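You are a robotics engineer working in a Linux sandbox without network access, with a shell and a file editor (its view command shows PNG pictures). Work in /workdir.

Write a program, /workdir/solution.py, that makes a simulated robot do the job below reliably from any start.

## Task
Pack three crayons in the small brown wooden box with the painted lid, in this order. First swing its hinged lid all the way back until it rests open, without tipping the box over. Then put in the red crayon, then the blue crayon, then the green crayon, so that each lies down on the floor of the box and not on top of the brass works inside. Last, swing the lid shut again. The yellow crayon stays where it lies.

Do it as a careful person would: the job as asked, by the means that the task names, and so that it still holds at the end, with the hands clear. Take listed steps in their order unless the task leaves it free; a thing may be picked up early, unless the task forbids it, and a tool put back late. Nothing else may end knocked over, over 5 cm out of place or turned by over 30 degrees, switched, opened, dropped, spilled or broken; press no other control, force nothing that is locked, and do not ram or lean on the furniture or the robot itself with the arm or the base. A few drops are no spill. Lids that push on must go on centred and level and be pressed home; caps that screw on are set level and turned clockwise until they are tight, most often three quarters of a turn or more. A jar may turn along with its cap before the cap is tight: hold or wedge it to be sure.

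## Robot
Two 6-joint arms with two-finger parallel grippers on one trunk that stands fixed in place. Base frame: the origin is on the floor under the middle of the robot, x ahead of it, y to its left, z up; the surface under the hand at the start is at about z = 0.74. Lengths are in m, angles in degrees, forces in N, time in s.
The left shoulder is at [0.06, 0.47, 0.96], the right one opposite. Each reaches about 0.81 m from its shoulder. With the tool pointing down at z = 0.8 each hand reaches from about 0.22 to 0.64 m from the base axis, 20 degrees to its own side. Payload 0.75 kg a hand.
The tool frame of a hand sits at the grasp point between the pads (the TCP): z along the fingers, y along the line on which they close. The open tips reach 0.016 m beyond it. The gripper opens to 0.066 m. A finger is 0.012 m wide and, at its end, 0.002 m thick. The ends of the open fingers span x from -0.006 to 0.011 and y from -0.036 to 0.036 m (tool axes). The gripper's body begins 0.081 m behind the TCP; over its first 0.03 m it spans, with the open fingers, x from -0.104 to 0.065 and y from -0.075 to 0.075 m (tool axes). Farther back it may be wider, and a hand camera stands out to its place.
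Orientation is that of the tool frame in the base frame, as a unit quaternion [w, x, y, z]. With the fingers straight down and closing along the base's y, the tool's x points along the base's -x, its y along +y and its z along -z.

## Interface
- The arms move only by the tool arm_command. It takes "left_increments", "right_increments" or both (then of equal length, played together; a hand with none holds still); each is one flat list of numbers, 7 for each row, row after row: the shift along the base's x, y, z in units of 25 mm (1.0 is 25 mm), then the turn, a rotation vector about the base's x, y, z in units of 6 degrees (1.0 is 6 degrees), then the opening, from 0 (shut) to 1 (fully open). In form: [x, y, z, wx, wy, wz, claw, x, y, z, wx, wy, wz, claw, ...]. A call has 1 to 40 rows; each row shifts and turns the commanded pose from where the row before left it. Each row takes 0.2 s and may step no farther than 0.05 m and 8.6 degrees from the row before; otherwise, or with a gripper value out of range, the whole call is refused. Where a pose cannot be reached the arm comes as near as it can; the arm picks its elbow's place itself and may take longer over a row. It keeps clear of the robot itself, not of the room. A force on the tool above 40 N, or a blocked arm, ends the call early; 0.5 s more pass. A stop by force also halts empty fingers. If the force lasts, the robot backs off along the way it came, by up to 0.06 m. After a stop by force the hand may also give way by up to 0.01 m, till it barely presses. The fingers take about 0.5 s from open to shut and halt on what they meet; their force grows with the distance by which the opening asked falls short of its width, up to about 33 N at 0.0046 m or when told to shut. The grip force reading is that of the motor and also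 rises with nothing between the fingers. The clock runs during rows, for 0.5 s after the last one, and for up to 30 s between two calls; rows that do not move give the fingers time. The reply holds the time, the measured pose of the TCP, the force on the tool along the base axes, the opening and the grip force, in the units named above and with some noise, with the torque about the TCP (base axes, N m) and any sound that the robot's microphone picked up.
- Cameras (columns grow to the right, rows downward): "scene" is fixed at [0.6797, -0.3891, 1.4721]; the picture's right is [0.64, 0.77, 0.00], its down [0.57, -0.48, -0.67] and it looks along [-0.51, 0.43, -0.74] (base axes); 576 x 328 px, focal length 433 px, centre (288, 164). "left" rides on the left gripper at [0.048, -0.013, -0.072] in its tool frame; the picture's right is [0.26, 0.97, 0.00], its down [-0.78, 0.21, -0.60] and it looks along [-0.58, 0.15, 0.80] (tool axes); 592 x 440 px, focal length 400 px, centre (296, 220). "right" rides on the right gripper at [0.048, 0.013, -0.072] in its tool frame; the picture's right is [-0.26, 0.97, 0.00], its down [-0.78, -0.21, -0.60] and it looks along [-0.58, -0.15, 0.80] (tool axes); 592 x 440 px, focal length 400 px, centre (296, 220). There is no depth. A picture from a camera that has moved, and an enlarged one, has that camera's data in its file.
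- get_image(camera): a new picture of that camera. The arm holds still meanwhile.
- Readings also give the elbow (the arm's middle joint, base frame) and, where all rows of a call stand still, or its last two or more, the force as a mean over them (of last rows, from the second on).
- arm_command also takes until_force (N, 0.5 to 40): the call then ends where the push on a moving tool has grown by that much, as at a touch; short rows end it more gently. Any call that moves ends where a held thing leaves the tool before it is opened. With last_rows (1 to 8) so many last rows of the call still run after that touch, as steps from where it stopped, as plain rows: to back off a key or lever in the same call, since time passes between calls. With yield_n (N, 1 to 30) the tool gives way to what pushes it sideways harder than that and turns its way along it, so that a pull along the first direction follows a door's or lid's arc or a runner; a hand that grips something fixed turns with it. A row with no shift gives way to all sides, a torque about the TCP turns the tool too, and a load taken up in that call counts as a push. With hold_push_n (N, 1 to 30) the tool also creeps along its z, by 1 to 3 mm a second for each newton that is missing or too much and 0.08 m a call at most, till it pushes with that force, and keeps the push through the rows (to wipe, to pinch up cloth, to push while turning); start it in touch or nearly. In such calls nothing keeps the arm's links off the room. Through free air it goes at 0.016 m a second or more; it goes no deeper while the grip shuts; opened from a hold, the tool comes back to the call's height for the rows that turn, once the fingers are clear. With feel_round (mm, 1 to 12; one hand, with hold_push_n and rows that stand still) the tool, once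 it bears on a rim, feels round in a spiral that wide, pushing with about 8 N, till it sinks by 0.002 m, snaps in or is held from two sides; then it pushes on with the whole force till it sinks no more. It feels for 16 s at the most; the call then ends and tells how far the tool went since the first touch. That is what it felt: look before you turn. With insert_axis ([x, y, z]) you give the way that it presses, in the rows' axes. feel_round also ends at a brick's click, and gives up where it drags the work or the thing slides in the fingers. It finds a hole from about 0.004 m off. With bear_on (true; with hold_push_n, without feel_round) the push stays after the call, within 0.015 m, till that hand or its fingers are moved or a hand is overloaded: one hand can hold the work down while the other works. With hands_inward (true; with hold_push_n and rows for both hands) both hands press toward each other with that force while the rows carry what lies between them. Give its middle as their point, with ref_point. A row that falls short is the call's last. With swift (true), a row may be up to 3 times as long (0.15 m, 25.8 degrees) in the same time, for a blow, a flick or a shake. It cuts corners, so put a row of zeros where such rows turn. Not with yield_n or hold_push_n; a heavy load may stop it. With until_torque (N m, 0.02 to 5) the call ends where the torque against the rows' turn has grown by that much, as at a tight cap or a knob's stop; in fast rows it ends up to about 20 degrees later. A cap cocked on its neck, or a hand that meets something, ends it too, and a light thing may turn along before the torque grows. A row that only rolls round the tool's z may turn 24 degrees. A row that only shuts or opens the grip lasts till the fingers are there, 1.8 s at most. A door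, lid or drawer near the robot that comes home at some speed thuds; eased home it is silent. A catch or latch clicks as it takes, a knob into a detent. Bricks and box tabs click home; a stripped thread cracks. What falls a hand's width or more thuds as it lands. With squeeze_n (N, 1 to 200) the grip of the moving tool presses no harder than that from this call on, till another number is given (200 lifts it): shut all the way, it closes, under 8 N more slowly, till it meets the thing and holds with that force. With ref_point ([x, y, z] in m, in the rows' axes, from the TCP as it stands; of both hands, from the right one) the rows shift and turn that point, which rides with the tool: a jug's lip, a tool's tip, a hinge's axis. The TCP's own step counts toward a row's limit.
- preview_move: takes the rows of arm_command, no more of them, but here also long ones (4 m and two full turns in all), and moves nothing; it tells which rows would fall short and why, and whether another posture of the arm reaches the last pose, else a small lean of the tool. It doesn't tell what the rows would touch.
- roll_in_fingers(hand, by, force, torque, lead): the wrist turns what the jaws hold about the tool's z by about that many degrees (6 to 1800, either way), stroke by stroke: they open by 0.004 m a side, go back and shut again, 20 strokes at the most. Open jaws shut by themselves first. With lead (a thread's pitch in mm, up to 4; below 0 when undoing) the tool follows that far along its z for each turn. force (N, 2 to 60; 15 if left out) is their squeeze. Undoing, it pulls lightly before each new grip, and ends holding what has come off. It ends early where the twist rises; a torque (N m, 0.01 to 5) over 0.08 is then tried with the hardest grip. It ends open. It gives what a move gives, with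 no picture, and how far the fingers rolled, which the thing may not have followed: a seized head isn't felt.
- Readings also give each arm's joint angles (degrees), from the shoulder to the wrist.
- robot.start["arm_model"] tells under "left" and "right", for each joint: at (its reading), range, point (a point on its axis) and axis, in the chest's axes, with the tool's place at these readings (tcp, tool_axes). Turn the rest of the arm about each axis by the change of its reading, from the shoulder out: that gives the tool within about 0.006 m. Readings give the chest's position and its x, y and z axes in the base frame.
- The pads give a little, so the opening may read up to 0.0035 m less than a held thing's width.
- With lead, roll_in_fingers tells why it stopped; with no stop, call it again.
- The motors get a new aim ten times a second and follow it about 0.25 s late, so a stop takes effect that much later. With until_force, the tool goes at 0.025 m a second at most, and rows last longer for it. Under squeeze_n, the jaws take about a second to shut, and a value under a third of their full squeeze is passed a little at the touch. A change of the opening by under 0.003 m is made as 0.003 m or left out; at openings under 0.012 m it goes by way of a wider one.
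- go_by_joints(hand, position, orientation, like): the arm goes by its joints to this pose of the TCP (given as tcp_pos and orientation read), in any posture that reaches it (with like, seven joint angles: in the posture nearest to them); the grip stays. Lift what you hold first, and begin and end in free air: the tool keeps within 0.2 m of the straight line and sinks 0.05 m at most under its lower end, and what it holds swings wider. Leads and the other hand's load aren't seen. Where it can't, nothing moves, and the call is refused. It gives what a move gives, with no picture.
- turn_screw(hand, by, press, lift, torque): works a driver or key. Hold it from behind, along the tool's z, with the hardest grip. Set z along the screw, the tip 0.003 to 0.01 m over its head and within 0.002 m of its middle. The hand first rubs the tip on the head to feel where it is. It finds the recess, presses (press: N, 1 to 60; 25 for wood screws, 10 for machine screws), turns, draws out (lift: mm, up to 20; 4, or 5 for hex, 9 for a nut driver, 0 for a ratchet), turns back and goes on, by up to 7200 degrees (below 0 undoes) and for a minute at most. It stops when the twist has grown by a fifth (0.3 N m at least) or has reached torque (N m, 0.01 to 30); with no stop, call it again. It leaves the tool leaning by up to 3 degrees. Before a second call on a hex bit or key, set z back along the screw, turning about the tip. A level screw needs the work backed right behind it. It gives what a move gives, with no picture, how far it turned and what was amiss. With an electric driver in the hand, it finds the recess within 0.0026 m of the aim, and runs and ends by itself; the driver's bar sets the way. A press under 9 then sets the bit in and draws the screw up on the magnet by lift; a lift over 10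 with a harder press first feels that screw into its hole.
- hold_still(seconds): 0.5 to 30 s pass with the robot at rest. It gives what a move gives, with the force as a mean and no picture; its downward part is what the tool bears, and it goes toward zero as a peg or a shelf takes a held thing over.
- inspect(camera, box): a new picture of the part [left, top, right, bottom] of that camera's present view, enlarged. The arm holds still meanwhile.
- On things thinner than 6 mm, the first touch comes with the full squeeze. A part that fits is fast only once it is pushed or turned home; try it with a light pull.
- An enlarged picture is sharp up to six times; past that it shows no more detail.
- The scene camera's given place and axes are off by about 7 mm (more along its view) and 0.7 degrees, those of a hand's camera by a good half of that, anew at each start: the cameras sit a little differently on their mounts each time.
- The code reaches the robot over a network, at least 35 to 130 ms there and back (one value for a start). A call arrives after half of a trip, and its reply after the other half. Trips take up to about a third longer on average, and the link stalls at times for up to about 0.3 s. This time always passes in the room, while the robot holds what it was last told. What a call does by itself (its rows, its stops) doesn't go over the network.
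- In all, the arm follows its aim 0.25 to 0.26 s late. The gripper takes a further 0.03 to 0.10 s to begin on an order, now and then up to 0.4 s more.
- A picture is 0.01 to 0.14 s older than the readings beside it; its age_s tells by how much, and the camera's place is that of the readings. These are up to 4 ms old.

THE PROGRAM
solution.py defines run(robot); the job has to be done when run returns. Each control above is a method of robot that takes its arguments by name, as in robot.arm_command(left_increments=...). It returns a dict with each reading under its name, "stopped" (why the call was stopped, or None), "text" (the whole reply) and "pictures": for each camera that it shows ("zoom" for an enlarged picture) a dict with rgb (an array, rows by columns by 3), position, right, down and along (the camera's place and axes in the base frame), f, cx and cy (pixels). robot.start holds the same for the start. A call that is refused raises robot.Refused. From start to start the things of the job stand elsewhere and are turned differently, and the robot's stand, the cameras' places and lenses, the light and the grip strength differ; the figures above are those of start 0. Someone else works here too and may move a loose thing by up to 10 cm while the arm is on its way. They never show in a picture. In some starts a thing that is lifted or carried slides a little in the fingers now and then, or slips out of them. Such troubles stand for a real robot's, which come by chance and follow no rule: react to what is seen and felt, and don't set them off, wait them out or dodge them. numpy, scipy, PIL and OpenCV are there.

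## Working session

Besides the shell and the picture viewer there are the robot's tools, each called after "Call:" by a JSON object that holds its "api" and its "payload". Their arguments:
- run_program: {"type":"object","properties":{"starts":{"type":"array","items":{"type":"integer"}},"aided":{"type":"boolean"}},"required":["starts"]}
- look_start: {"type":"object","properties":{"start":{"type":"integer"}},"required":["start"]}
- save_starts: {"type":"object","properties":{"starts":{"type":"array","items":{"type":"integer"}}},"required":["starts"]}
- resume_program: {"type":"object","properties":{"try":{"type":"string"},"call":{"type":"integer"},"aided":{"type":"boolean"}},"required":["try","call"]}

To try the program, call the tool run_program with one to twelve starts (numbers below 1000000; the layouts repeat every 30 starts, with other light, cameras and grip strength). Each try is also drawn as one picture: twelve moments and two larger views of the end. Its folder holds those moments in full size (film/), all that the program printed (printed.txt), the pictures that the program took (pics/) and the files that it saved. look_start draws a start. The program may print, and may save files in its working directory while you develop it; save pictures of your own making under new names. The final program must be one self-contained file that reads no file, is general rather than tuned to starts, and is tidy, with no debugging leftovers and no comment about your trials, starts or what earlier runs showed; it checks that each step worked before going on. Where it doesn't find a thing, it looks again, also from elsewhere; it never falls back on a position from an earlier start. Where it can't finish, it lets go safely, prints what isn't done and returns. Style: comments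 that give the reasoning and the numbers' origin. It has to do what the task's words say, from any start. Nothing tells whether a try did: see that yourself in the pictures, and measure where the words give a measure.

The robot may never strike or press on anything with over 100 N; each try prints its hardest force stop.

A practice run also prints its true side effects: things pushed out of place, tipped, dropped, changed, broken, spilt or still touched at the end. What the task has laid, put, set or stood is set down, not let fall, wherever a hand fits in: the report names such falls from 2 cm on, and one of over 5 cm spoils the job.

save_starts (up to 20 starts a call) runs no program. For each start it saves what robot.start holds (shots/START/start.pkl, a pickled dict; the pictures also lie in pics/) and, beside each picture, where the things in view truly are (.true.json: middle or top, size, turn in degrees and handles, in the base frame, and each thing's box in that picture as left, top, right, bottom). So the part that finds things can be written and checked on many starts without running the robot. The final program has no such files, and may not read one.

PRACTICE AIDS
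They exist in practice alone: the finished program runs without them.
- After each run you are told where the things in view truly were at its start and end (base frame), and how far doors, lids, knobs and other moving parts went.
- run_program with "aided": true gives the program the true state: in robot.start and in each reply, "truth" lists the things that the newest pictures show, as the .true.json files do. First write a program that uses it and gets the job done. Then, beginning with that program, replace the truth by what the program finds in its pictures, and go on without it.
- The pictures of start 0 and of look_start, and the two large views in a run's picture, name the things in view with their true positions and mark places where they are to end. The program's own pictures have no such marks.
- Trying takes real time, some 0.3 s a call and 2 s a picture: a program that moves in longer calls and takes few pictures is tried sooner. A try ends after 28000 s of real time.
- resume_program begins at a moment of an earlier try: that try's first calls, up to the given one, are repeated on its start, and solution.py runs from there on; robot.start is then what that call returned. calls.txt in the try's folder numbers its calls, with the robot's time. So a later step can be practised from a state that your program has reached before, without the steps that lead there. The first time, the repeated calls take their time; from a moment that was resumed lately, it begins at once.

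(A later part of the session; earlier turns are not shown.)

```bash
cd /workdir; cat src/p4_belief.py src/p6_arm.py
```

```text
# ---------------------------------------------------------------------------
# One Kalman estimate of the cameras' and arms' errors and of where things are
# ---------------------------------------------------------------------------

# What is left of an arm's error after constant joint offsets; it fades over
# about this much joint travel.
STRAY = np.array([1.5 * MM] * 3 + [0.35 * DEG] * 3)
STRAY_TRAVEL = 60 * DEG
BOX_GUESS = [0.02, 0.02, 8 * DEG]   # how far off a search by colour may be


class Belief:
    def __init__(self):
        # The spreads are those that the robot's description gives.
        spreads = {"scene": [7 * MM, 7 * MM, 12 * MM] + [0.6 * DEG] * 3,
                   "box": [0] * 3, "lid": [0], "crayon": [0] * 5}
        for hand in HANDS:
            spreads[hand, "mount"] = [4 * MM] * 3 + [0.35 * DEG] * 3
            spreads[hand, "joints"] = np.array([1, 1, 1.2, 2.5, 2.5, 3]) * DEG
            spreads[hand, "stray"] = STRAY
        ends = np.cumsum([len(spread) for spread in spreads.values()])
        self.part = {name: slice(end - len(spreads[name]), end) for name, end in zip(spreads, ends)}
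        self.mean = np.zeros(ends[-1])
        self.cov = np.diag(np.concatenate(list(spreads.values())) ** 2)
        self.last_q = {}
        # The joints' errors tilt the hand by degrees, but leave the fingertips within millimetres.
        for hand in HANDS:
            part = self.part[hand, "joints"]
            slope = tcp_slope(hand, joints(hand, shift([0.4, SHOULDER[hand][1] / 4, 0.9]) @ DOWN)) / (8 * MM)
            self.cov[part, part] = np.linalg.inv(np.linalg.inv(self.cov[part, part]) + slope @ slope.T)

    def get(self, name, x=None):
        return (self.mean if x is None else x)[self.part[name]]

    def reset(self, name, value, spread):
        part = self.part[name]
        self.mean[part], self.cov[part], self.cov[:, part] = value, 0, 0
        self.loosen(name, spread)

    def loosen(self, name, spread):
        self.cov[self.part[name], self.part[name]] += np.diag(np.square(spread))

    def copy(self):
        return copy.deepcopy(self)

    def adopt(self, other):
        self.mean, self.cov = other.mean, other.cov

    def arm_moved(self, hand, q):
        kept = np.exp(-length(q - self.last_q.get(hand, q)) / STRAY_TRAVEL)
        part, self.last_q[hand] = self.part[hand, "stray"], q
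        self.mean[part] *= kept
        self.cov[part] *= kept
        self.cov[:, part] *= kept
        self.loosen((hand, "stray"), STRAY * np.sqrt(1 - kept ** 2))

    def tool(self, hand, q, x=None):
        """Where the tool truly is at these joint readings."""
        return forward(hand, q + self.get((hand, "joints"), x)) @ small_motion(self.get((hand, "stray"), x))

    def readings(self, hand, tool):
        """The joint readings at which the tool truly is in this pose."""
        stray = small_motion(self.get((hand, "stray")))
        return joints(hand, tool @ inverse(stray)) - self.get((hand, "joints"))

    def mount(self, hand, x=None):
        return nominal_mount(hand) @ small_motion(self.get((hand, "mount"), x))

    def camera(self, view, x=None):
        if view.camera == "scene":
            return view.stated @ small_motion(self.get("scene", x))
        return self.tool(view.camera, view.q, x) @ self.mount(view.camera, x)

    def box(self, x=None):
        return on_table(self.get("box", x))

    def lid(self, x=None):
        return self.get("lid", x)[0]

    def absorb(self, view, outline, tolerance=0.3 * MM, least=0.5):
        """Update from a picture if enough of the outline fits; gives the share that does."""
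        mean, cov, share, count = fit_outline(view, outline, self.mean, self.cov, tolerance)
        if share < least or count < 15:
            return 0.0
        self.mean, self.cov = mean, cov
        return share

    def see_fingers(self, view):
        outline = rigid_outline(view, lambda x: inverse(self.mount(view.camera, x)), finger_edges)
        return self.absorb(view, outline, 0.05 * MM, 0.6)

    def see_box(self, view):
        return self.absorb(view, box_outline(view, lambda x: inverse(self.camera(view, x)) @ self.box(x),
                                             self.lid), 0.45 * MM)

    def see_crayon(self, view, colour, frame=lambda x: np.eye(4), seen=None):
        """The crayon's place counts in the given frame; seen tells which base points show."""
        def pose(x):
            return frame(x) @ crayon_pose(self.get("crayon", x))

        return self.absorb(view, rigid_outline(
            view, lambda x: inverse(self.camera(view, x)) @ pose(x), lambda eye: crayon_edges(colour, eye),
            lambda x, points: seen(carry(pose(x), points)) if seen else True), 0.4 * MM, 0.4)


def mask_fingers(view, mount, opening):
    for finger in both_fingers(np.vstack([FINGER_END, FINGER_WAIST, FINGER_ROOT]), opening):
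        view.hide(carry(inverse(mount), finger), 3)


def mask_robot(view, postures, machine):
    """Mark what the deck, the arms (hand: joint angles) and the sewing machine cover in a scene picture."""
    to_camera, cube = inverse(view.pose), corners(block((-1, 1), (-1, 1), (-1, 1))) / MM

    def cover(points):
        local = carry(to_camera, points)
        if (local[:, 2] > 0.05).any():
            view.hide(local[local[:, 2] > 0.05], 2)

    cover(lattice(DECK, (8, 20, 2)))
    if machine is not None:
        cover(carry(machine, corners(grown(MACHINE_HEAD, -10 * MM))))
    for hand, q in postures.items():
        tool = forward(hand, q)
        for finger in both_fingers(np.vstack([FINGER_END, FINGER_ROOT]), FULL_OPENING):
            cover(carry(tool, np.vstack([finger, finger * [1, 0, 1]])))
        for *centre, radius in gripper_spheres(hand):
            cover(carry(tool, centre + 0.85 * radius * cube))
        for end in (SHOULDER[hand], carry(tool, -WRIST_TO_TCP * EZ)):
            cover(np.vstack([spot + 25 * MM * cube for spot in np.linspace(end, elbow(hand, q), 6)]))


# ---------------------------------------------------------------------------
# Moving an arm whose joints are soft and sticky
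# ---------------------------------------------------------------------------

class Setback(Exception):
    """A step went otherwise than planned; it is worth looking again and starting it anew."""


# Travel of the tool in one row of 0.2 s; a degree of turn counts as 4.3 mm.
BRISK, GENTLE, CREEPING = 30 * MM, 8 * MM, 3 * MM
STIFFNESS = np.array([130, 220, 1000, 70, 1000, 35])   # N m per radian, from force and lag readings


class Arm:
    def __init__(self, robot, hand, belief):
        self.robot, self.hand, self.belief = robot, hand, belief
        self.opening = FULL_OPENING
        self.aim = None                  # the commanded pose, once it is known
        self.way = np.zeros(6, int)      # the direction in which each joint last turned
        self.trim = np.zeros((3, 6))     # by direction, the lead that each joint still lacked
        self.read(robot.start)

    def read(self, reply):
        w, x, y, z = reply[self.hand + "_orientation"]
        pose = shift(reply[self.hand + "_tcp_pos"]) @ turn(Rotation.from_quat([x, y, z, w]).as_rotvec())
        self.q, self.width = joints(self.hand, pose), reply[self.hand + "_grip_width"]
        self.belief.arm_moved(self.hand, self.q)

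    def tool(self):
        return self.belief.tool(self.hand, self.q)

    def aim_for(self, q):
        """The command that leaves the joints at q: it must lead them by their sag under gravity
        and, in the direction they turn, by their friction (degrees, from command minus reading)."""
        upper, fore = np.sin(q[1] + ELBOW_KINK), np.sin(q[1] + q[2])
        sag = np.array([0, 1.35 * upper + 0.55 * fore, 0.3 * fore, 0, 0, 0])
        friction = np.array([0.14, 0.55 + 0.5 * abs(sag[1]), 0.4, 0.15, 0.28, 0.1])
        q = q + (friction * self.way - sag) * DEG + self.trim[self.way, range(6)]
        q[2] = max(q[2], ELBOW_KINK + 9 * DEG)   # a straighter arm counts as out of reach
        q[5] = np.clip(q[5], -174 * DEG, 174 * DEG)
        return forward(self.hand, q)

    def rows_to(self, aim):
        step, twist = origin(aim) - origin(self.aim), rotation_vector(aim @ inverse(self.aim))
        count = 1 + int(max(length(step) / 0.048, length(twist) / (8.4 * DEG)))
        self.aim = aim
        return [[*step / count / 0.025, *twist / count / (6 * DEG), self.opening / FULL_OPENING]] * count

    def synchronise(self):
        """Rows count from the commanded pose, which no reading tells; a move by joints sets it."""
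        self.way[:] = 0
        self.aim = self.aim_for(self.q)
        x, y, z, w = Rotation.from_matrix(self.aim[:3, :3]).as_quat().tolist()
        try:
            self.read(self.robot.go_by_joints(hand=self.hand, position=origin(self.aim).tolist(),
                                              orientation=[w, x, y, z]))
        except self.robot.Refused:
            self.aim = forward(self.hand, self.q)

    def send(self, rows, **options):
        for first in range(0, len(rows), 40):
            increments = np.ravel(rows[first:first + 40]).tolist()
            reply = self.robot.arm_command(**{self.hand + "_increments": increments}, **options)
            self.read(reply)
            if reply["stopped"] or "out of reach" in reply["text"]:
                self.aim = forward(self.hand, self.q)   # the robot goes on from where it stands
                raise Setback(reply["stopped"] or "a pose was out of reach")

    def follow(self, path, pace, touching=False):
        """Go through these joint readings and come to rest."""
        path = np.vstack([self.q, path])
        tools = forward(self.hand, path)
        travel = np.maximum(length(np.diff(origin(tools), axis=0)),
                            4.3 * MM / DEG * np.abs(np.diff(path, axis=0)).max(1))
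        passed = np.append(0, np.cumsum(travel + 1e-9))
        stops = np.linspace(0, passed[-1], 2 + int(passed[-1] / pace))
        postures = np.stack([np.interp(stops, passed, column) for column in path.T], axis=1)
        rows, run = [], np.zeros(6)
        for before, q in zip(postures, postures[1:]):
            way = np.where(np.abs(q - before) > 0.005 * DEG, np.sign(q - before), 0).astype(int)
            run = np.where(way == self.way, run, 0) + np.abs(q - before)
            self.way = way
            rows += self.rows_to(self.aim_for(q))
        self.send(rows + 2 * self.rows_to(self.aim))
        if not touching:
            lack = np.clip(path[-1] - self.q, -0.6 * DEG, 0.6 * DEG)
            self.trim[self.way, range(6)] += 0.8 * lack * (run > 0.15 * DEG)

    def move(self, tools, pace=GENTLE, touching=False):
        """Take the tool through these true poses."""
        self.follow(self.belief.readings(self.hand, np.asarray(tools)), pace, touching)

    def settle(self, tool, tolerance=1.2 * MM):
        """Mend what a move left over. The shoulder is too sticky for such small steps, so the
        other joints make them, which costs a fraction of a degree in the tool's attitude."""
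        for _ in range(3):
            miss = origin(tool) - origin(self.tool())
            if length(miss) < tolerance:
                return
            if length(miss) > 5 * MM:
                self.move(tool, CREEPING)
                continue
            slope = np.diag([1, 0, 1, 1, 1, 0]) @ tcp_slope(self.hand, self.q)
            self.follow(self.q + slope @ np.linalg.solve(slope.T @ slope + 1e-3 * np.eye(3), miss), CREEPING)

    def bear_down(self, tool, point, forces):
        """Keep this true pose, with a point of the tool pushing down; one force vector for each row."""
        q = self.belief.readings(self.hand, tool)
        gives = forces @ tcp_slope(self.hand, q, point).T / STIFFNESS
        self.way[:] = [0, 1, 0, 0, 0, 0]
        self.send([row for give in gives for row in self.rows_to(self.aim_for(q + give))])

    def grip(self, opening, **options):
        """Set the fingers, with the arm's command eased so that it pushes on nothing."""
        self.way[:] = 0
        rows = self.rows_to(self.aim_for(self.q))
        self.opening = opening
        self.send(rows + 3 * self.rows_to(self.aim), **options)
```

```bash
cd /workdir; cat src/p5_plan.py
```

```text
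# ---------------------------------------------------------------------------
# Planning. Every limit adds a risk of exp(-room to spare / scale), so a sum of
# risks under about 1 keeps all of them; matters of taste are added to that sum.
# ---------------------------------------------------------------------------

LONGEST_REACH = 0.600   # shoulder to wrist; beyond it the elbow is too straight to steer
JOINT_LOW = np.array([-120, -60, 0, -130, 14, -166]) * DEG
JOINT_HIGH = np.array([120, 68, 165, 130, 123, 166]) * DEG
CLUTTER_Z, TALL_CLUTTER_Z = TABLE_Z + 0.06, TABLE_Z + 0.25   # wool and trays; the lantern
FLOOR = block((-80, 80), (-55, 55), (0, 20))
CRANK = block((80, 118), (0, 35), (5, 55))
SWEPT_BY_BOX = block((-80, 118), (-68, 90), (0, 190))
FINGER_POINTS = np.vstack([FINGER_END + part * (FINGER_WAIST - FINGER_END)
                           for part in (0, 0.1, 0.2, 0.33, 0.47, 0.63, 0.8, 1)] + [FINGER_ROOT])
PAD_MIDDLE, PAD_HALF, PAD_END = 3.1 * MM, 4.9 * MM, 16 * MM
TAB_OPENING, CRAYON_OPENING, RELEASE_OPENING = 0.060, 0.022, 0.015
STAND_OFF, PUSH_GAP = 0.035, 0.018


def danger(spare, scale):
    """exp(-spare / scale), continued as a straight line once the limit is well passed."""
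    x = -np.asarray(spare) / scale
    return np.exp(np.minimum(x, 2)) * (1 + np.maximum(x - 2, 0))


def distance_to_box(points):
    """Distance from the walls, floor, works and crank (box frame). To the touch the barrel
    has domed ends, which the pictures do not show."""
    wall = np.stack([np.abs(distance_to(grown(HOLLOW, 4 * MM)[:, :2], points[..., :2])) - 4 * MM,
                     points[..., 2] - BODY[1, 2]], axis=-1)
    return np.minimum.reduce([
        length(np.maximum(wall, 0)) + 3 * np.minimum(wall.max(-1), 0),   # thin, but no way leads through it
        distance_to(BARREL_AXIS + np.outer([-1, 1], BARREL_HALF * EX), points) - BARREL_RADIUS,
        *(distance_to(part, points) for part in (FLOOR, WORKS, CRANK))])


def distance_to_crayon(pose, points):
    return distance_to(block((-42, 40), (0, 0), (0, 0)), carry(inverse(pose), points)) - CRAYON_RADIUS


class Room:
    """What an arm must keep clear of: the box, the sewing machine, crayons, and clutter."""

    def __init__(self, box, lid_angles, machine, crayons, spots=()):
        self.box, self.lid_angles, self.machine, self.crayons = box, lid_angles, machine, list(crayons)
        self.spots = np.array([origin(pose)[:2] for pose in [box, *self.crayons, *spots]])

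    def risk(self, hand, tools, opening, lid_angle=None, wary=0.0, held=None, low=False, on_tab=False):
        """The risk of each tool pose. With on_tab the fingers may touch the tab, with low
        they may go down to the table; wary widens all margins; held is a crayon in the tool."""
        shape = tools.shape[:-2]
        tools = tools.reshape(-1, 4, 4)
        q, wrist = joints(hand, tools), carry(tools, -WRIST_TO_TCP * EZ)
        total = (danger(LONGEST_REACH - length(wrist - SHOULDER[hand]), 7 * MM)
                 + danger(np.minimum(q - JOINT_LOW, JOINT_HIGH - q).min(1), 4 * DEG))
        near = total < 20
        total[~near] += 200
        if near.any():
            wary, *angles = (np.broadcast_to(value, shape).ravel()[near] for value in
                             (wary, *(self.lid_angles if lid_angle is None else [lid_angle])))
            spheres = gripper_spheres(hand)
            forearm = np.linspace(wrist[near], elbow(hand, q[near]), 7, axis=1)[:, 1:-1]
            body = np.concatenate([carry(tools[near], spheres[:, :3]), forearm], axis=1)
            fingers = np.vstack(both_fingers(FINGER_POINTS, opening))
            if held is not None:
                fingers = np.vstack([fingers, carry(held, along_crayon([-48, 0, 20, 48]) + CRAYON_RADIUS * EZ)])
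            total[near] += np.minimum(200, self._contact_risk(
                carry(tools[near], fingers), body, np.append(spheres[:, 3], [0.04] * 5),
                angles, on_tab, wary, low))
        return total.reshape(shape)

    def _contact_risk(self, fingers, body, radii, angles, on_tab, wary, low):
        def gaps(frame, distance):
            return (distance(carry(frame, fingers)).min(1) - wary,
                    (distance(carry(frame, body)) - radii).min(1) - wary)

        def from_cuboids(*cuboids):
            return lambda points: np.minimum.reduce([distance_to(c, points) for c in cuboids])

        to_box = inverse(self.box)
        finger_gap, body_gap = gaps(to_box, distance_to_box)
        risk = danger(finger_gap + MM, 2 * MM) + danger(body_gap - 3 * MM, 4 * MM)
        lid = from_cuboids(LID) if on_tab else from_cuboids(LID, TAB)
        finger_gap, body_gap = np.min([gaps(inverse(lid_pose(each)) @ to_box, lid) for each in angles], axis=0)
        risk += danger(finger_gap + MM, 1.2 * MM if on_tab else 2 * MM) + danger(body_gap - 3 * MM, 4 * MM)
        risk += danger(np.minimum(*gaps(np.eye(4), from_cuboids(DECK))) - 8 * MM, 5 * MM)
        if self.machine is not None:
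            machine = from_cuboids(MACHINE_FRAME, MACHINE_LEVER, MACHINE_BED - 15 * MM * EZ, SILL, WALL)
            risk += danger(np.minimum(*gaps(inverse(self.machine), machine)) - 12 * MM, 8 * MM)
        lowest = fingers[..., 2].min(1) - wary
        for pose in self.crayons if lowest.min() < CLUTTER_Z else ():
            risk += danger(distance_to_crayon(pose, fingers).min(1) - wary, 2 * MM)
        risk += danger(lowest - (TABLE_Z - 10 * MM if low else TABLE_Z + 15 * MM), 2 * MM)
        # Away from the things of the job nothing was surveyed, so the hand stays high there.
        away = length(body[:, :-5, None, :2] - self.spots).min(-1)
        ceiling = np.clip(CLUTTER_Z + away - 0.22, CLUTTER_Z, TALL_CLUTTER_Z)
        return risk + danger((body[:, :-5, 2] - radii[:-5] - ceiling).min(1) - wary, 5 * MM)


def plan(cost, low, high, count=1500, rounds=50, size=48):
    """The least cost within these bounds and its parameters, by differential evolution."""
    rng = np.random.default_rng(count)
    crowd = scatter(low, high, count)
    values = cost(crowd)
    for _ in range(rounds):
        order = np.argsort(values)[:size]
        crowd, values = crowd[order], values[order]
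        good, a, b = (crowd[rng.integers(among, size=size)] for among in (size // 5, size, size))
        young = crowd + rng.uniform(0.4, 0.9, (size, 1)) * (good - crowd + a - b)
        young = np.clip(np.where(rng.random(crowd.shape) < 0.85, young, crowd), low, high)
        tried = cost(young)
        crowd, values = np.where((tried < values)[:, None], young, crowd), np.minimum(tried, values)
    return values.min(), crowd[values.argmin()]


def cost_of(option):
    return option[0]


def backed_off(tool, by):
    return tool @ shift(-np.multiply.outer(by, EZ))


def plan_route(room, hand, start, goal, opening, held=None):
    """Joint angles along a safe way between two postures, and its risk."""
    steps = np.linspace(0, 1, 21)
    # The straight way in joint space, bent by two humps whose sizes are searched for.
    humps = np.stack([np.interp(steps, [0, 0.25, 0.75, 1], peak) for peak in ([0, 1, 0, 0], [0, 0, 1, 0])], 1)
    ends = origin(forward(hand, [start, goal]))

    def route(p):
        bends = np.zeros((len(p), 2, 6))
        bends[..., [0, 1, 2, 4]] = p.reshape(-1, 2, 4)
        return start + np.outer(steps, goal - start) + humps @ bends

    def risk(p):
        tools = forward(hand, route(p))
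        wary = np.minimum(0.25 * length(origin(tools)[..., None, :] - ends).min(-1), 0.025)
        risks = room.risk(hand, tools, opening, wary=wary, held=held)
        return np.maximum(risks - np.maximum(risks[:, :1] * (1 - steps) ** 3, risks[:, -1:] * steps ** 3), 0).max(1)

    bends = np.zeros(8)
    if risk(bends[None])[0] > 0.3:
        most = np.array([20, 35, 35, 30] * 2) * DEG
        _, bends = plan(lambda p: risk(p) + 0.3 * length(p), -most, most, 100, 12, 20)
    return risk(bends[None])[0], route(bends[None])[0]


def plan_view(room, hand, lens, points, q, distance=0.22, seen=None, unlike=()):
    """A tool pose whose camera sees these points past its open fingers.

    lens is a view whose pose is the camera's mount; seen(eyes) gives the share of the
    points that shows from there; unlike lists camera places to keep away from.
    """
    middle = points.mean(0)

    def tools(p):
        turned = turn(p[:, :3] * [1, 1, 0]) @ turn(EZ, p[:, 2]) @ DOWN
        aim = origin(lens.pose) + lens.rays(p[:, 3:5] * lens.size) * p[:, 5:]
        return shift(middle) @ turned @ shift(-aim)

    def cost(p):
        poses = tools(p)
        eyes = origin(poses @ lens.pose)
        missed = 1 - lens.shows(lens.project(carry(inverse(poses), points)), 25).mean(1)
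        return (room.risk(hand, poses, FULL_OPENING, wary=15 * MM) + 4 * missed
                + (4 * (1 - seen(eyes)) if seen else 0) + 2 * np.log(p[:, 5] / distance) ** 2
                + sum(2.5 * danger(length(unit(eyes - middle) - unit(eye - middle)), 0.25) for eye in unlike[-2:])
                + 2 * (1 - unit(eyes - middle)[:, 2]) + 0.06 * length(joints(hand, poses) - q))

    value, best = plan(cost, [-0.9, -0.9, -4, 0.35, 0.15, 0.7 * distance],
                       [0.9, 0.9, 4, 0.65, 0.6, 1.6 * distance], 2000, 25)
    return value, tools(best[None])[0]


def blend(p, start, end, angles):
    """Parameters at these lid angles, from those at the start (first half) and at the end."""
    part = np.clip((np.asarray(angles) - start) / (end - start), 0, 1)[..., None]
    first, last = np.split(p, 2, axis=-1)
    return first * (1 - part) + last * part


def leaning(p):
    """The tool's attitude for a lean about x, a lean about y and a twist, from straight down."""
    return turn(EX, p[..., 0]) @ turn(EY, p[..., 1]) @ turn(EZ, p[..., 2]) @ DOWN


# The spot on each side of the tab that the pads should cover: near its free end,
# so that the fingertips clear the lid while the tab swivels between them.
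TAB_SIDES = np.array([(-20, -64, 76.5), (20, -64, 76.5)]) * MM


def plan_pinch(room, hand, start, end):
    """How to raise the lid by its tab: the cost, and the tool in the box frame for lid angles."""
    angles = np.linspace(start, end, 4)

    def tools(p, at):
        p = blend(p, start, end, at)
        return (shift(carry(lid_pose(at), TAB_SIDES.mean(0))) @ leaning(p)
                @ shift(-p[..., 3:4] * EX - p[..., 4:5] * EZ))

    def cost(p):
        local = tools(p[:, None], angles)
        sides = carry(inverse(local) @ lid_pose(angles), TAB_SIDES)
        depth = PAD_END - sides[..., 2]
        on_pad = np.minimum(depth, PAD_HALF + 0.25 * depth - np.abs(sides[..., 0] - PAD_MIDDLE))
        askew = length((sides[..., 0, :] - sides[..., 1, :])[..., ::2]) / (20 * MM)
        poses = room.box @ local
        ends = np.concatenate([poses[:, ::3], backed_off(poses[:, ::3], STAND_OFF)], axis=1)
        return ((room.risk(hand, poses, 0.042, angles, on_tab=True)
                 + danger(on_pad.min(-1) - MM, 1.5 * MM)).max(1)
                + 0.5 * room.risk(hand, ends, TAB_OPENING, np.tile(angles[::3], 2), on_tab=True).max(1)
                + (askew ** 2).mean(1) + 0.03 * (p[:, 0] ** 2 + p[:, 5] ** 2))

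    options = []
    for twist in (-90 * DEG, 90 * DEG):
        low = [-75 * DEG, -35 * DEG, twist - 20 * DEG, 0, -3 * MM]
        high = [75 * DEG, 35 * DEG, twist + 20 * DEG, 6 * MM, 13 * MM]
        options.append(plan(cost, low * 2, high * 2))
    value, best = min(options, key=cost_of)
    note('   pinch',hand,value,(best*([1/DEG]*3+[1000]*2+[1/DEG]*3+[1000]*2)).round()) #DEV
    return value, lambda at: tools(best, at)


SHUT_FINGERS = np.vstack(both_fingers(np.linspace(FINGER_END, FINGER_WAIST, 21)[:14].reshape(-1, 3), 0))


def plan_push(room, hand, start, end):
    """How to push the lid round with shut fingers: the cost, and the tool in the box frame
    for lid angles and a gap between fingers and lid."""
    angles = np.linspace(start, end, 5)
    face, side = (LID[1, 2], 1) if end < start else (LID[0, 2], -1)

    def sunk(local, rim):
        """How deep the fingers reach through the lid's face, not counting so wide a rim."""
        points = carry(local, SHUT_FINGERS)
        over = (np.abs(points[..., :2]) < LID[1, :2] - rim).all(-1)
        return np.where(over, side * (face - points[..., 2]), -0.05).max(-1)

    def on_lid(p, at):
        p = blend(p, start, end, at)
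        return (shift(p[..., 3:4] * EX + p[..., 4:5] * EY + face * EZ) @ turn(EX, at) @ leaning(p)
                @ shift(-PAD_MIDDLE * EX - PAD_END * EZ))

    def tools(p, at, gap):
        local = on_lid(p, at)
        return lid_pose(at) @ shift(np.multiply.outer(side * (sunk(local, MM) + gap), EZ)) @ local

    def spread(p):
        """The twist and the place along the hinge at the end count from those at the start."""
        return p + np.hstack([0 * p[:, :5], p[:, :5] * [0, 0, 1, 1, 0]])

    def cost(p):
        each = spread(p)[:, None]
        local = on_lid(each, angles)
        # Where a finger's flank meets the lid's edge, it must not slope so that it rides over it.
        slope = (sunk(local, MM) - sunk(local, 11 * MM)) / (10 * MM)
        clear = room.box @ tools(each, angles[::4], PUSH_GAP)
        ends = np.concatenate([clear, backed_off(clear, STAND_OFF)], axis=1)
        return ((room.risk(hand, room.box @ tools(each, angles, 6 * MM), 0, angles) + 0.5 * slope ** 4).max(1)
                + 0.5 * room.risk(hand, ends, 0, np.tile(angles[::4], 2), wary=3 * MM).max(1)
                + 0.05 * ((p[:, [0, 1, 5, 6, 7]] ** 2).sum(1) + (p[:, 3] / 0.05) ** 2)
                + 0.1 * ((p[:, 9] - p[:, 4]) / 0.02) ** 2 + 0.3 * ramp(np.abs(each[:, 0, 8]), 0.06, 0.08))

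    high = np.array([75 * DEG, 70 * DEG, 4, 66 * MM, -25 * MM, 75 * DEG, 70 * DEG, 1, 5 * MM, -25 * MM])
    low = np.where(high < 0, -48 * MM, -high)
    value, best = plan(cost, low, high)
    note('   push',hand,value,(best*([1/DEG]*3+[1000]*2+[1/DEG]*3+[1000]*2)).round()) #DEV
    return value, lambda at, gap=0.0: tools(spread(best[None])[0], at, gap)


# The four strips of floor around the works: where a crayon lies in each, against the wall, and
# the way in from that wall. Each takes one crayon. The front one is 13 mm wide and the rear
# one 16 mm. At the ends the barrel leaves a pinch of 9 mm, with room again under it.
SLOTS = {"front": (np.array([0, -42, 25]) * MM, EY), "rear": (np.array([0, 42, 25]) * MM, -EY),
         "crank end": (np.array([67, 0, 25]) * MM, -EX), "far end": (np.array([-67, 0, 25]) * MM, EX)}
ENDS = ("crank end", "far end")

# The fingers fit into none of them, so the crayon goes in aslant till its point rests on the
# floor, and only then is let go. The point's way there: back, in from the wall, and up. Just
# over the comb it brushes the wall, which guides it more exactly than the arm could.
WAY_IN = np.array([(20, 12, 75), (10, 5, 32), (7, -1.5, 21), (3, -0.5, 7), (0, 0, 0.5)]) * MM

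# A hold: which way round, the crayon's pitch between the pads, and where along it they sit.
HOLD_LOW, HOLD_HIGH = [-1, -42 * DEG, -35 * MM], [1, 42 * DEG, -8 * MM]
# An entry: which way along the strip, the slope, the roll about the crayon, how far the point goes.
ENTRY_LOW, ENTRY_HIGH = [-1, 24 * DEG, -40 * DEG, 37 * MM], [1, 50 * DEG, 40 * DEG, 54 * MM]


def either_way(p):
    return np.where(p > 0, 1.0, -1.0)


def held_crayon(hold):
    """The crayon in the tool frame; its axis is 4.5 mm up from the fingertips' lowest corner."""
    way, pitch, spot = np.moveaxis(hold, -1, 0)
    depth = (4.5 * MM - PAD_HALF * np.abs(np.sin(pitch))) / np.cos(pitch)
    return (shift(PAD_MIDDLE * EX + np.multiply.outer(PAD_END - depth, EZ)) @ turn(EZ, np.pi * (way > 0))
            @ turn(EY, -pitch) @ shift(-np.multiply.outer(spot, EX)))


def gripping(crayon, held, roll):
    """The tool pose that has the crayon in this pose."""
    return crayon @ turn(EX, np.pi + roll) @ inverse(held)


def way_in(slot, entry):
    """The crayon's poses (box frame) along WAY_IN."""
    middle, inward = SLOTS[slot]
    way, slope, roll, point = np.moveaxis(entry[..., None, :], -1, 0)
    if slot in ENDS:
        # The point goes to the front wall, so that the blunt end clears the rear one.
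        way, point = np.full_like(way, -inward[0]), HOLLOW[1, 1] - 2 * MM - CRAYON_RADIUS * np.sin(slope)
    along = either_way(way)[..., None] * np.cross(EZ, inward)
    # To the touch a crayon is a square bar, so it needs more room when it is rolled.
    half = CRAYON_RADIUS * (np.cos(roll) + np.abs(np.sin(roll)))
    points = (middle + along * (point - WAY_IN[:, 0])[..., None]
              + inward * (WAY_IN[:, 1] + half - CRAYON_RADIUS)[..., None]
              + EZ * (WAY_IN[:, 2] + half * np.cos(slope) - CRAYON_RADIUS)[..., None])
    # The rear strip has room to keep the fingers off the wall by a slight skew.
    heading = np.arctan2(along[..., 1], along[..., 0]) + either_way(way) * (slot == "rear") * 4 * DEG
    return shift(points) @ turn(EZ, heading) @ turn(EY, slope) @ shift(-CRAYON_HALF * EX)


def entry_cost(room, hand, slot, held, entry):
    crayons = room.box @ way_in(slot, entry)[:, [0, 2, -1]]
    tools = gripping(crayons, held[..., None, :, :], entry[:, 2:3])
    point = carry(crayons[:, -1], CRAYON_HALF * EX)[:, None]
    lying = point - unit(crayons[:, -1:, :3, 0] * [1, 1, 0]) * np.linspace(0.005, 0.09, 12)[:, None]
    crowding = sum(danger(distance_to_crayon(other, lying).min(1) - CRAYON_RADIUS, 2 * MM)
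                   for other in room.crayons)
    return (room.risk(hand, tools, RELEASE_OPENING).max(1) + crowding
            + ((entry[:, 1] - 24 * DEG) / (40 * DEG)) ** 2 + ((entry[:, 3] - 47 * MM) / (30 * MM)) ** 2
            + (entry[:, 2] / ((100 if slot == "rear" else 13) * DEG)) ** 2)


def grasp_cost(room, hand, crayon, hold, roll):
    """The cost of taking a crayon from this pose, or of laying it there."""
    tools = gripping(crayon, held_crayon(hold), roll)
    way = np.stack([tools, backed_off(tools, STAND_OFF)], axis=1)
    return (room.risk(hand, way, CRAYON_OPENING, low=True).max(1)
            + 0.3 * (roll / (15 * DEG)) ** 2 + 0.3 * hold[:, 1] ** 2 + 0.1 * ((hold[:, 2] + 0.022) / 0.02) ** 2
            + 0.15 * (hold[:, 0] > 0))   # that way round the fingers hide most of it from their camera


def plan_packing(room, hand, slot, crayon=None):
    """The cost of bringing a crayon into a slot with one hand, the hold, and the roll of the
    grasp. Without a crayon it is the cost for one that lies just right."""
    def cost(p):
        total = entry_cost(room, hand, slot, held_crayon(p[:, :3]), p[:, 4:])
        return total + (0.6 * p[:, 1] ** 2 if crayon is None else grasp_cost(room, hand, crayon, p[:, :3], p[:, 3]))

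    value, best = plan(cost, [*HOLD_LOW, -25 * DEG, *ENTRY_LOW], [*HOLD_HIGH, 25 * DEG, *ENTRY_HIGH], 1200, 35, 40)
    plan_packing.last=best #DEV
    return value, best[:3], best[3]


def plan_entry(room, hand, slot, held):
    """The cost of the best way into a slot for a crayon held like this, and that entry."""
    return plan(lambda p: entry_cost(room, hand, slot, held, p), ENTRY_LOW, ENTRY_HIGH, 400, 20, 30)


def fingertip(opening, side):
    return PAD_MIDDLE * EX + PAD_END * EZ + np.multiply.outer(either_way(side) * (opening / 2 + MM), EY)


def plan_press(room, hand, slot):
    """How to press a crayon through the pinch at an end with one finger, the other one outside the
    wall. Gives the cost, the opening, that fingertip, and the tool (box frame) for its heights.
    It presses in front of the barrel's axis, or the crayon would see-saw over it."""
    middle, inward = SLOTS[slot]

    def tools(p, heights):
        return (shift(middle * EX - 0.5 * MM * inward + p[..., 3:4] * EY + np.multiply.outer(heights, EZ))
                @ leaning(p) @ shift(-fingertip(p[..., 4], -p[..., 2] * inward[0])))

    def cost(p):
        poses = room.box @ tools(p[:, None], np.array([32, 45, 60, 90]) * MM)
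        return (room.risk(hand, poses, p[0, 4], low=True).max(1) + 4 * p[:, 4]
                + 0.4 * length(p[:, :2]) ** 2 + ((p[:, 3] - 0.01) / 0.025) ** 2)

    options = []
    for twist, opening in itertools.product((-90 * DEG, 90 * DEG), (0.028, FULL_OPENING)):
        centre, half = np.array([0, 0, twist, -MM, opening]), [45 * DEG, 25 * DEG, 40 * DEG, 11 * MM, 0]
        options.append(plan(cost, centre - half, centre + half, 200, 20, 20))
    value, best = min(options, key=cost_of)
    note('   press', hand, slot, value, best / [DEG, DEG, DEG, MM, MM]) #DEV
    return value, best[4], fingertip(best[4], -best[2] * inward[0]), lambda heights: tools(best, heights)


def plan_relay(room, giver, crayon, taker, hold, views):
    """Where one hand should lay a crayon down so that a hand can take it with the given hold.
    Gives the cost, the first hand's hold and roll, and the crayon's new pose."""
    around = lattice(block((-75, 75), (-36, 36), (-5, -5)), (7, 5, 1))
    # The table is convex, so it surely is under every place between the things on it.
    hull = cv2.convexHull(room.spots.astype(np.float32))

    def laid(p):
        return on_table(p[..., 4:]) @ shift(CRAYON_RADIUS * EZ)

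    def cost(p):
        poses, level = laid(p), np.zeros(len(p))
        points = carry(poses, around)
        bare = np.max([evidence(view, "table", points[..., None, :], 0) for view in views], axis=0)
        gap = np.min([distance_to(SWEPT_BY_BOX, carry(inverse(room.box), points)),
                      *(distance_to_crayon(other, points) for other in room.crayons)], axis=(0, 2))
        inside = [cv2.pointPolygonTest(hull, spot, True) for spot in p[:, 4:6].tolist()]
        return (grasp_cost(room, giver, crayon, p[:, :3], p[:, 3])
                + grasp_cost(room, giver, poses, p[:, :3], level)
                + grasp_cost(room, taker, poses, np.tile(hold, (len(p), 1)), level)
                + 3 * (1 - bare.mean(1)) + danger(gap, 8 * MM) + danger(np.add(inside, 0.04), 0.015))

    value, best = plan(cost, [*HOLD_LOW, -35 * DEG, 0.29, -0.2, -4], [1, 42 * DEG, 0.015, 35 * DEG, 0.55, 0.25, 4])
    return value, best[:3], best[3], laid(best)
```

```bash
cd /workdir; sed -n 1,300p src/p7_job.py
```

```text
# ---------------------------------------------------------------------------
# Looking and getting about
# ---------------------------------------------------------------------------

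COLOURS = ("red", "blue", "green", "yellow")
# On the box's floor a crayon's axis is 25 mm over the table, on the lowest part of the works 39 mm.
FLOOR_LIMIT = 33 * MM
PARKED = {hand: shift([0.30, side * 0.42, 1.09]) @ DOWN for hand, side in zip(HANDS, (1, -1))}


def nearer_first(point):
    return sorted(HANDS, key=lambda hand: length(point - SHOULDER[hand]))


def raised(hand, tool, by):
    """A pose so much higher, drawn in towards the shoulder if that is out of reach."""
    higher = shift(by * EZ) @ tool
    arm = carry(higher, -WRIST_TO_TCP * EZ) - SHOULDER[hand]
    q = joints(hand, shift(-unit(arm) * max(length(arm) - LONGEST_REACH + 0.012, 0)) @ higher)
    # The rolls stay as they are, since they may be near the ends of their ranges.
    q[[3, 5]] = joints(hand, tool)[[3, 5]]
    return forward(hand, q)


class Workplace:
    """The robot with all it knows of the table."""

    def __init__(self, robot):
        self.robot, self.belief = robot, Belief()
        self.arms = {hand: Arm(robot, hand, self.belief) for hand in HANDS}
        self.out = set(HANDS)     # the hands that are not parked
        self.gains, self.lenses = {}, {}
        self.machine = None
        self.surveyor = None      # the hand that measured the box last
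        self.witness = None       # the hand that measured a crayon last
        self.lid_range = []       # angles that the lid may have, from a touch till the next look
        self.loose = {}           # colour: pose of a crayon on the table
        self.packed = {}          # colour: pose of a crayon in the box frame
        self.spots = []           # poses where crayons have lain
        self.expected = None      # the hand that last took a crayon to the box, and to which slot
        self.held = None          # the crayon in the working hand's tool frame

    def room(self, without=None):
        box = self.belief.box()
        crayons = {**self.loose, **{colour: box @ pose for colour, pose in self.packed.items()}}
        crayons.pop(without, None)
        return Room(box, self.lid_range or [self.belief.lid()], self.machine, crayons.values(), self.spots)

    def develop(self, picture, camera):
        """A picture as a colour-balanced view in which the robot's own parts are masked."""
        arm = self.arms.get(camera)
        view = View(picture, camera, arm and arm.q)
        self.gains[camera] = green_gain(view.rgb) or self.gains.get(camera, 1.0)
        view.rgb[..., 1] *= self.gains[camera]
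        if arm and arm.opening == FULL_OPENING:
            self.belief.see_fingers(view)
        view.pose = self.belief.camera(view)
        if arm:
            mask_fingers(view, self.belief.mount(camera), arm.width)
        else:
            mask_robot(view, {hand: each.q for hand, each in self.arms.items()}, self.machine)
        return view

    def picture(self, camera):
        return self.develop(self.robot.get_image(camera=camera)["pictures"][camera], camera)

    def close_up(self, middle, radius):
        """The scene camera's enlarged view of this ball of space."""
        lens = self.lenses["scene"]
        half = min(radius * lens.f / length(middle - origin(lens.pose)), lens.size[1] / 2)
        centre = np.clip(lens.project(middle), half, lens.size - half)
        reply = self.robot.inspect(camera="scene", box=np.rint([*centre - half, *centre + half]).astype(int).tolist())
        return self.develop(reply["pictures"]["zoom"], "scene")

    def park(self, hands=HANDS):
        for hand in hands:
            if hand in self.out:
                self.route(hand, PARKED[hand])
                self.out.discard(hand)

    def route(self, hand, tool):
        arm, offsets = self.arms[hand], self.belief.get((hand, "joints"))
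        risk, path = plan_route(self.room(), hand, arm.q + offsets, self.belief.readings(hand, tool) + offsets,
                                max(arm.opening, arm.width), self.held)
        if risk > 1: note('route risk', hand, risk) #DEV
        arm.follow(path - offsets, BRISK)

    def travel(self, hand, tool, opening=None):
        """Bring a hand to a pose, with the other one out of the way and the fingers narrow meanwhile."""
        arm = self.arms[hand]
        self.park([other for other in HANDS if other != hand])
        self.out.add(hand)
        if opening is not None and opening < arm.opening:
            arm.grip(opening)
        self.route(hand, tool)
        if opening is not None and opening > arm.opening:
            arm.grip(opening)

    def look_at(self, hand, points, distance, seen=None, unlike=()):
        cost, tool = plan_view(self.room(), hand, self.lenses[hand], points, self.arms[hand].q, distance,
                               seen, [origin(view.pose) for view in unlike])
        if cost > 3: note('view cost', hand, cost) #DEV
        if cost > 9:
            raise Setback(f"the {hand} hand cannot get a view")
        self.travel(hand, tool, FULL_OPENING)
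        return self.picture(hand)

    def views_of_table(self):
        """Ever more pictures of the table: from the scene camera, then from over each part of it."""
        self.park()
        yield self.picture("scene")
        patch = lattice(block((-90, 90), (-90, 90), (0, 0)), (3, 3, 1))
        around_box = carry(self.belief.box(), np.array([(0, 13, 0), (14, 0, 0), (0, -12, 0), (-14, 0, 0)]) / 100)
        for spot in [(0.3, y, TABLE_Z) for y in (0.28, 0.1, -0.08, -0.26)] + list(around_box):
            with contextlib.suppress(Setback):
                yield self.look_at(nearer_first(spot)[0], patch + spot, 0.33)

    def get_ready(self):
        """Calibrate on the first pictures, find machine and box, and park both hands."""
        views = [self.develop(self.robot.start["pictures"][camera], camera) for camera in (*HANDS, "scene")]
        for view in views:
            self.lenses[view.camera] = lens = copy.copy(view)
            lens.pose = view.pose if view.camera == "scene" else self.belief.mount(view.camera)
        self.machine = find_machine(views)
        self.belief.reset("box", find_box(views, 0.0)[0], BOX_GUESS)
        for hand, arm in self.arms.items():
            arm.synchronise()
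            arm.move(raised(hand, arm.tool(), 0.05), BRISK)
        self.park()
        views.append(self.picture("scene"))
        self.first_views = views + [self.picture(hand) for hand in HANDS]
        self.machine = find_machine(self.first_views, self.machine)
        note('machine', machine=self) #DEV
        self.locate_box(views)
        for colour in COLOURS:
            self.notice(views, colour)

    def notice(self, views, colour, least=0.45):
        """Note where a crayon lies on the table, if these views show it."""
        for view in views:
            view.pose = self.belief.camera(view)
        place, score = max((find_crayon_on_table(view, colour) for view in views), key=lambda found: found[1])
        note('notice', colour, score, place) #DEV
        if score > least:
            self.loose[colour] = crayon_pose(place)
            self.spots.append(self.loose[colour])
        return score > least

    # -- the box ------------------------------------------------------------

    def box_points(self):
        lid = carry(lid_pose(self.belief.lid()), corners(LID))
        return carry(self.belief.box(), np.vstack([lattice(BODY, (3, 2, 2)), lid]))

    def locate_box(self, views):
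        """Search these views, and then new ones, for the box."""
        views = list(views)
        for view in itertools.chain([None], self.views_of_table()):
            views += [view] if view else []
            if not views:
                continue
            place, score = find_box(views, self.belief.lid())
            trial = self.belief.copy()
            trial.reset("box", place, BOX_GUESS)
            shares = [trial.see_box(view) for view in reversed(views)]
            note('locate box', score, shares) #DEV
            if score > 0.3 and max(shares) > 0.6:
                return self.belief.adopt(trial)
        raise Setback("the box is nowhere to be seen")

    def track_box(self, view, nudge=1.0, search=True):
        """Follow the box in a new view: it may have been nudged by some mm or, with search, been moved
        far by someone. Tells whether it was seen."""
        def fit(angle, place=None):
            trial = self.belief.copy()
            trial.loosen("box", nudge * np.array([MM, MM, 0.6 * DEG]))
            trial.loosen("lid", [0.3 * nudge * DEG])
            if self.lid_range:
                trial.reset("lid", angle, [5 * DEG])
            if place is not None:
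                trial.reset("box", place, BOX_GUESS)
            share = trial.see_box(view)
            view.pose = trial.camera(view)
            return share and share + 0.3 * brass_score(view, trial.box(), trial.lid()), share, trial

        angles = self.lid_range or [self.belief.lid()]
        merit, share, best = max(map(fit, angles), key=cost_of)
        for angle in {angles[0], angles[-1]} if search and share < 0.8 else ():
            view.pose = self.belief.camera(view)
            place, score = find_box([view], angle, self.belief.get("box"))
            far = fit(angle, place) if score > 0.3 else (0, 0, None)
            note('  far', score, far[:2], merit) #DEV
            if far[0] > merit + 0.12 and far[1] > 0.65:
                merit, share, best = far
        if share:
            self.belief.adopt(best)
            self.lid_range = []
        view.pose = self.belief.camera(view)
        note('track', view.camera, share, merit - share, box=self) #DEV
        return share > 0

    def survey_box(self, hand, nudge=1.0):
        """Measure box and lid from two sides with the hand that is going to work on them."""
        views, tried = [], []
        for _ in range(5):
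            tried.append(self.look_at(hand, self.box_points(), 0.27, self.share_shown(corners(COMB) + 4 * MM * EZ), tried))
            if self.track_box(tried[-1], 1.0 if views else nudge):
                views.append(tried[-1])
                if len(views) == 2:
                    self.surveyor = hand
                    return views
            elif not views:
                self.locate_box([])
        raise Setback("the box cannot be made out")

    # -- crayons ------------------------------------------------------------

    def shown_in_box(self, view):
        to_box = inverse(self.belief.box())
        return lambda points: seen_inside_box(carry(to_box, origin(view.pose)), self.belief.lid(),
                                              carry(to_box, points))

    def share_shown(self, places):
        """For camera places, the share of these places in the box that they see, if it is open."""
        to_box, lid = inverse(self.belief.box()), self.belief.lid()
        return lambda eyes: seen_inside_box(carry(to_box, eyes)[:, None], lid, places).mean(1) if lid > 1 else 1

    def crayon(self):
        return crayon_pose(self.belief.get("crayon"))

    def measure_on_table(self, colour, hand=None):
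        """Look closely where a crayon was last seen; tells whether it lies thereabouts."""
        pose = self.loose.pop(colour)
        around = carry(pose, lattice(block((-55, 55), (-30, 30), (0, 0)), (5, 3, 1)))
        self.witness = hand or nearer_first(origin(pose))[0]
        view = self.look_at(self.witness, around, 0.19)
        if not self.notice([view], colour):
            return False
        self.belief.reset("crayon", crayon_place(self.loose.pop(colour)), [0.012, 0.012, 0.2 * MM, 6 * DEG, 0.2 * DEG])
        share = self.belief.see_crayon(view, colour)
        note('on table', colour, share, crayon=self) #DEV
        if not share:
            return False
        self.loose[colour] = self.crayon()
        for other in set(COLOURS) - {colour, *self.packed}:
            self.notice([view], other, 0.75)
        return True

    def measure_in_box(self, colour, hand, slot=None):
        """Look into the box, or one slot, from several sides; tells whether the crayon is in or on it."""
        places = lattice(block((-66, 66), (-41, 41), (27, 27)), (5, 4, 1))
        if slot:
            middle, inward = SLOTS[slot]
            places = middle + lattice(block((-40, 40), (-3, 3), (3, 3)), (5, 2, 1)) @ [np.cross(inward, EZ), inward, EZ]
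        points = np.vstack([places, lattice(BODY, (2, 2, 2))[1::2]])
        views, from_box, self.surveyor, self.witness = [], [], hand, hand
        for nudge in (3.0, 0.2, 0.2, 0.2):
            views.append(self.look_at(hand, carry(self.belief.box(), points), 0.24, self.share_shown(places), views))
            self.track_box(views[-1], nudge)
            from_box.append(copy.copy(views[-1]))
            from_box[-1].pose = inverse(self.belief.box()) @ views[-1].pose
            if len(views) > 1:
                place, score = find_crayon_in_box(from_box, colour, self.belief.lid())
                self.belief.reset("crayon", crayon_place(self.belief.box() @ crayon_pose(place)),
                                  [MM, MM, 2 * MM, DEG, 2 * DEG])
                note('in box', colour, score, crayon=self) #DEV
                if score < 0.25 or abs(place[2] - FLOOR_LIMIT) > 3 * MM:
                    break
        return score > 0.25

    def locate_crayon(self, colour):
        """Find a crayon on the table or in the box and measure its pose."""
        if colour in self.loose and self.measure_on_table(colour):
            return
        for number, view in enumerate(self.views_of_table()):
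            if self.notice([view], colour, 0.3) and self.measure_on_table(colour):
                return
            if number == 4 and self.measure_in_box(colour, nearer_first(origin(self.belief.box()))[0]):
                return
        raise Setback(f"the {colour} crayon is nowhere to be seen")


# ---------------------------------------------------------------------------
# The job
# ---------------------------------------------------------------------------

LID_AJAR = 55 * DEG     # from here on the fingers can get under the lid to push it
TOO_COSTLY = 8.0


class Job(Workplace):
    def back_out(self):
        """After a setback, take the working hand straight back from whatever it touches."""
        for hand in self.out:
            arm = self.arms[hand]
            if self.held is not None and arm.width < CRAYON_RADIUS:
                self.held = None
            with contextlib.suppress(Setback):
```

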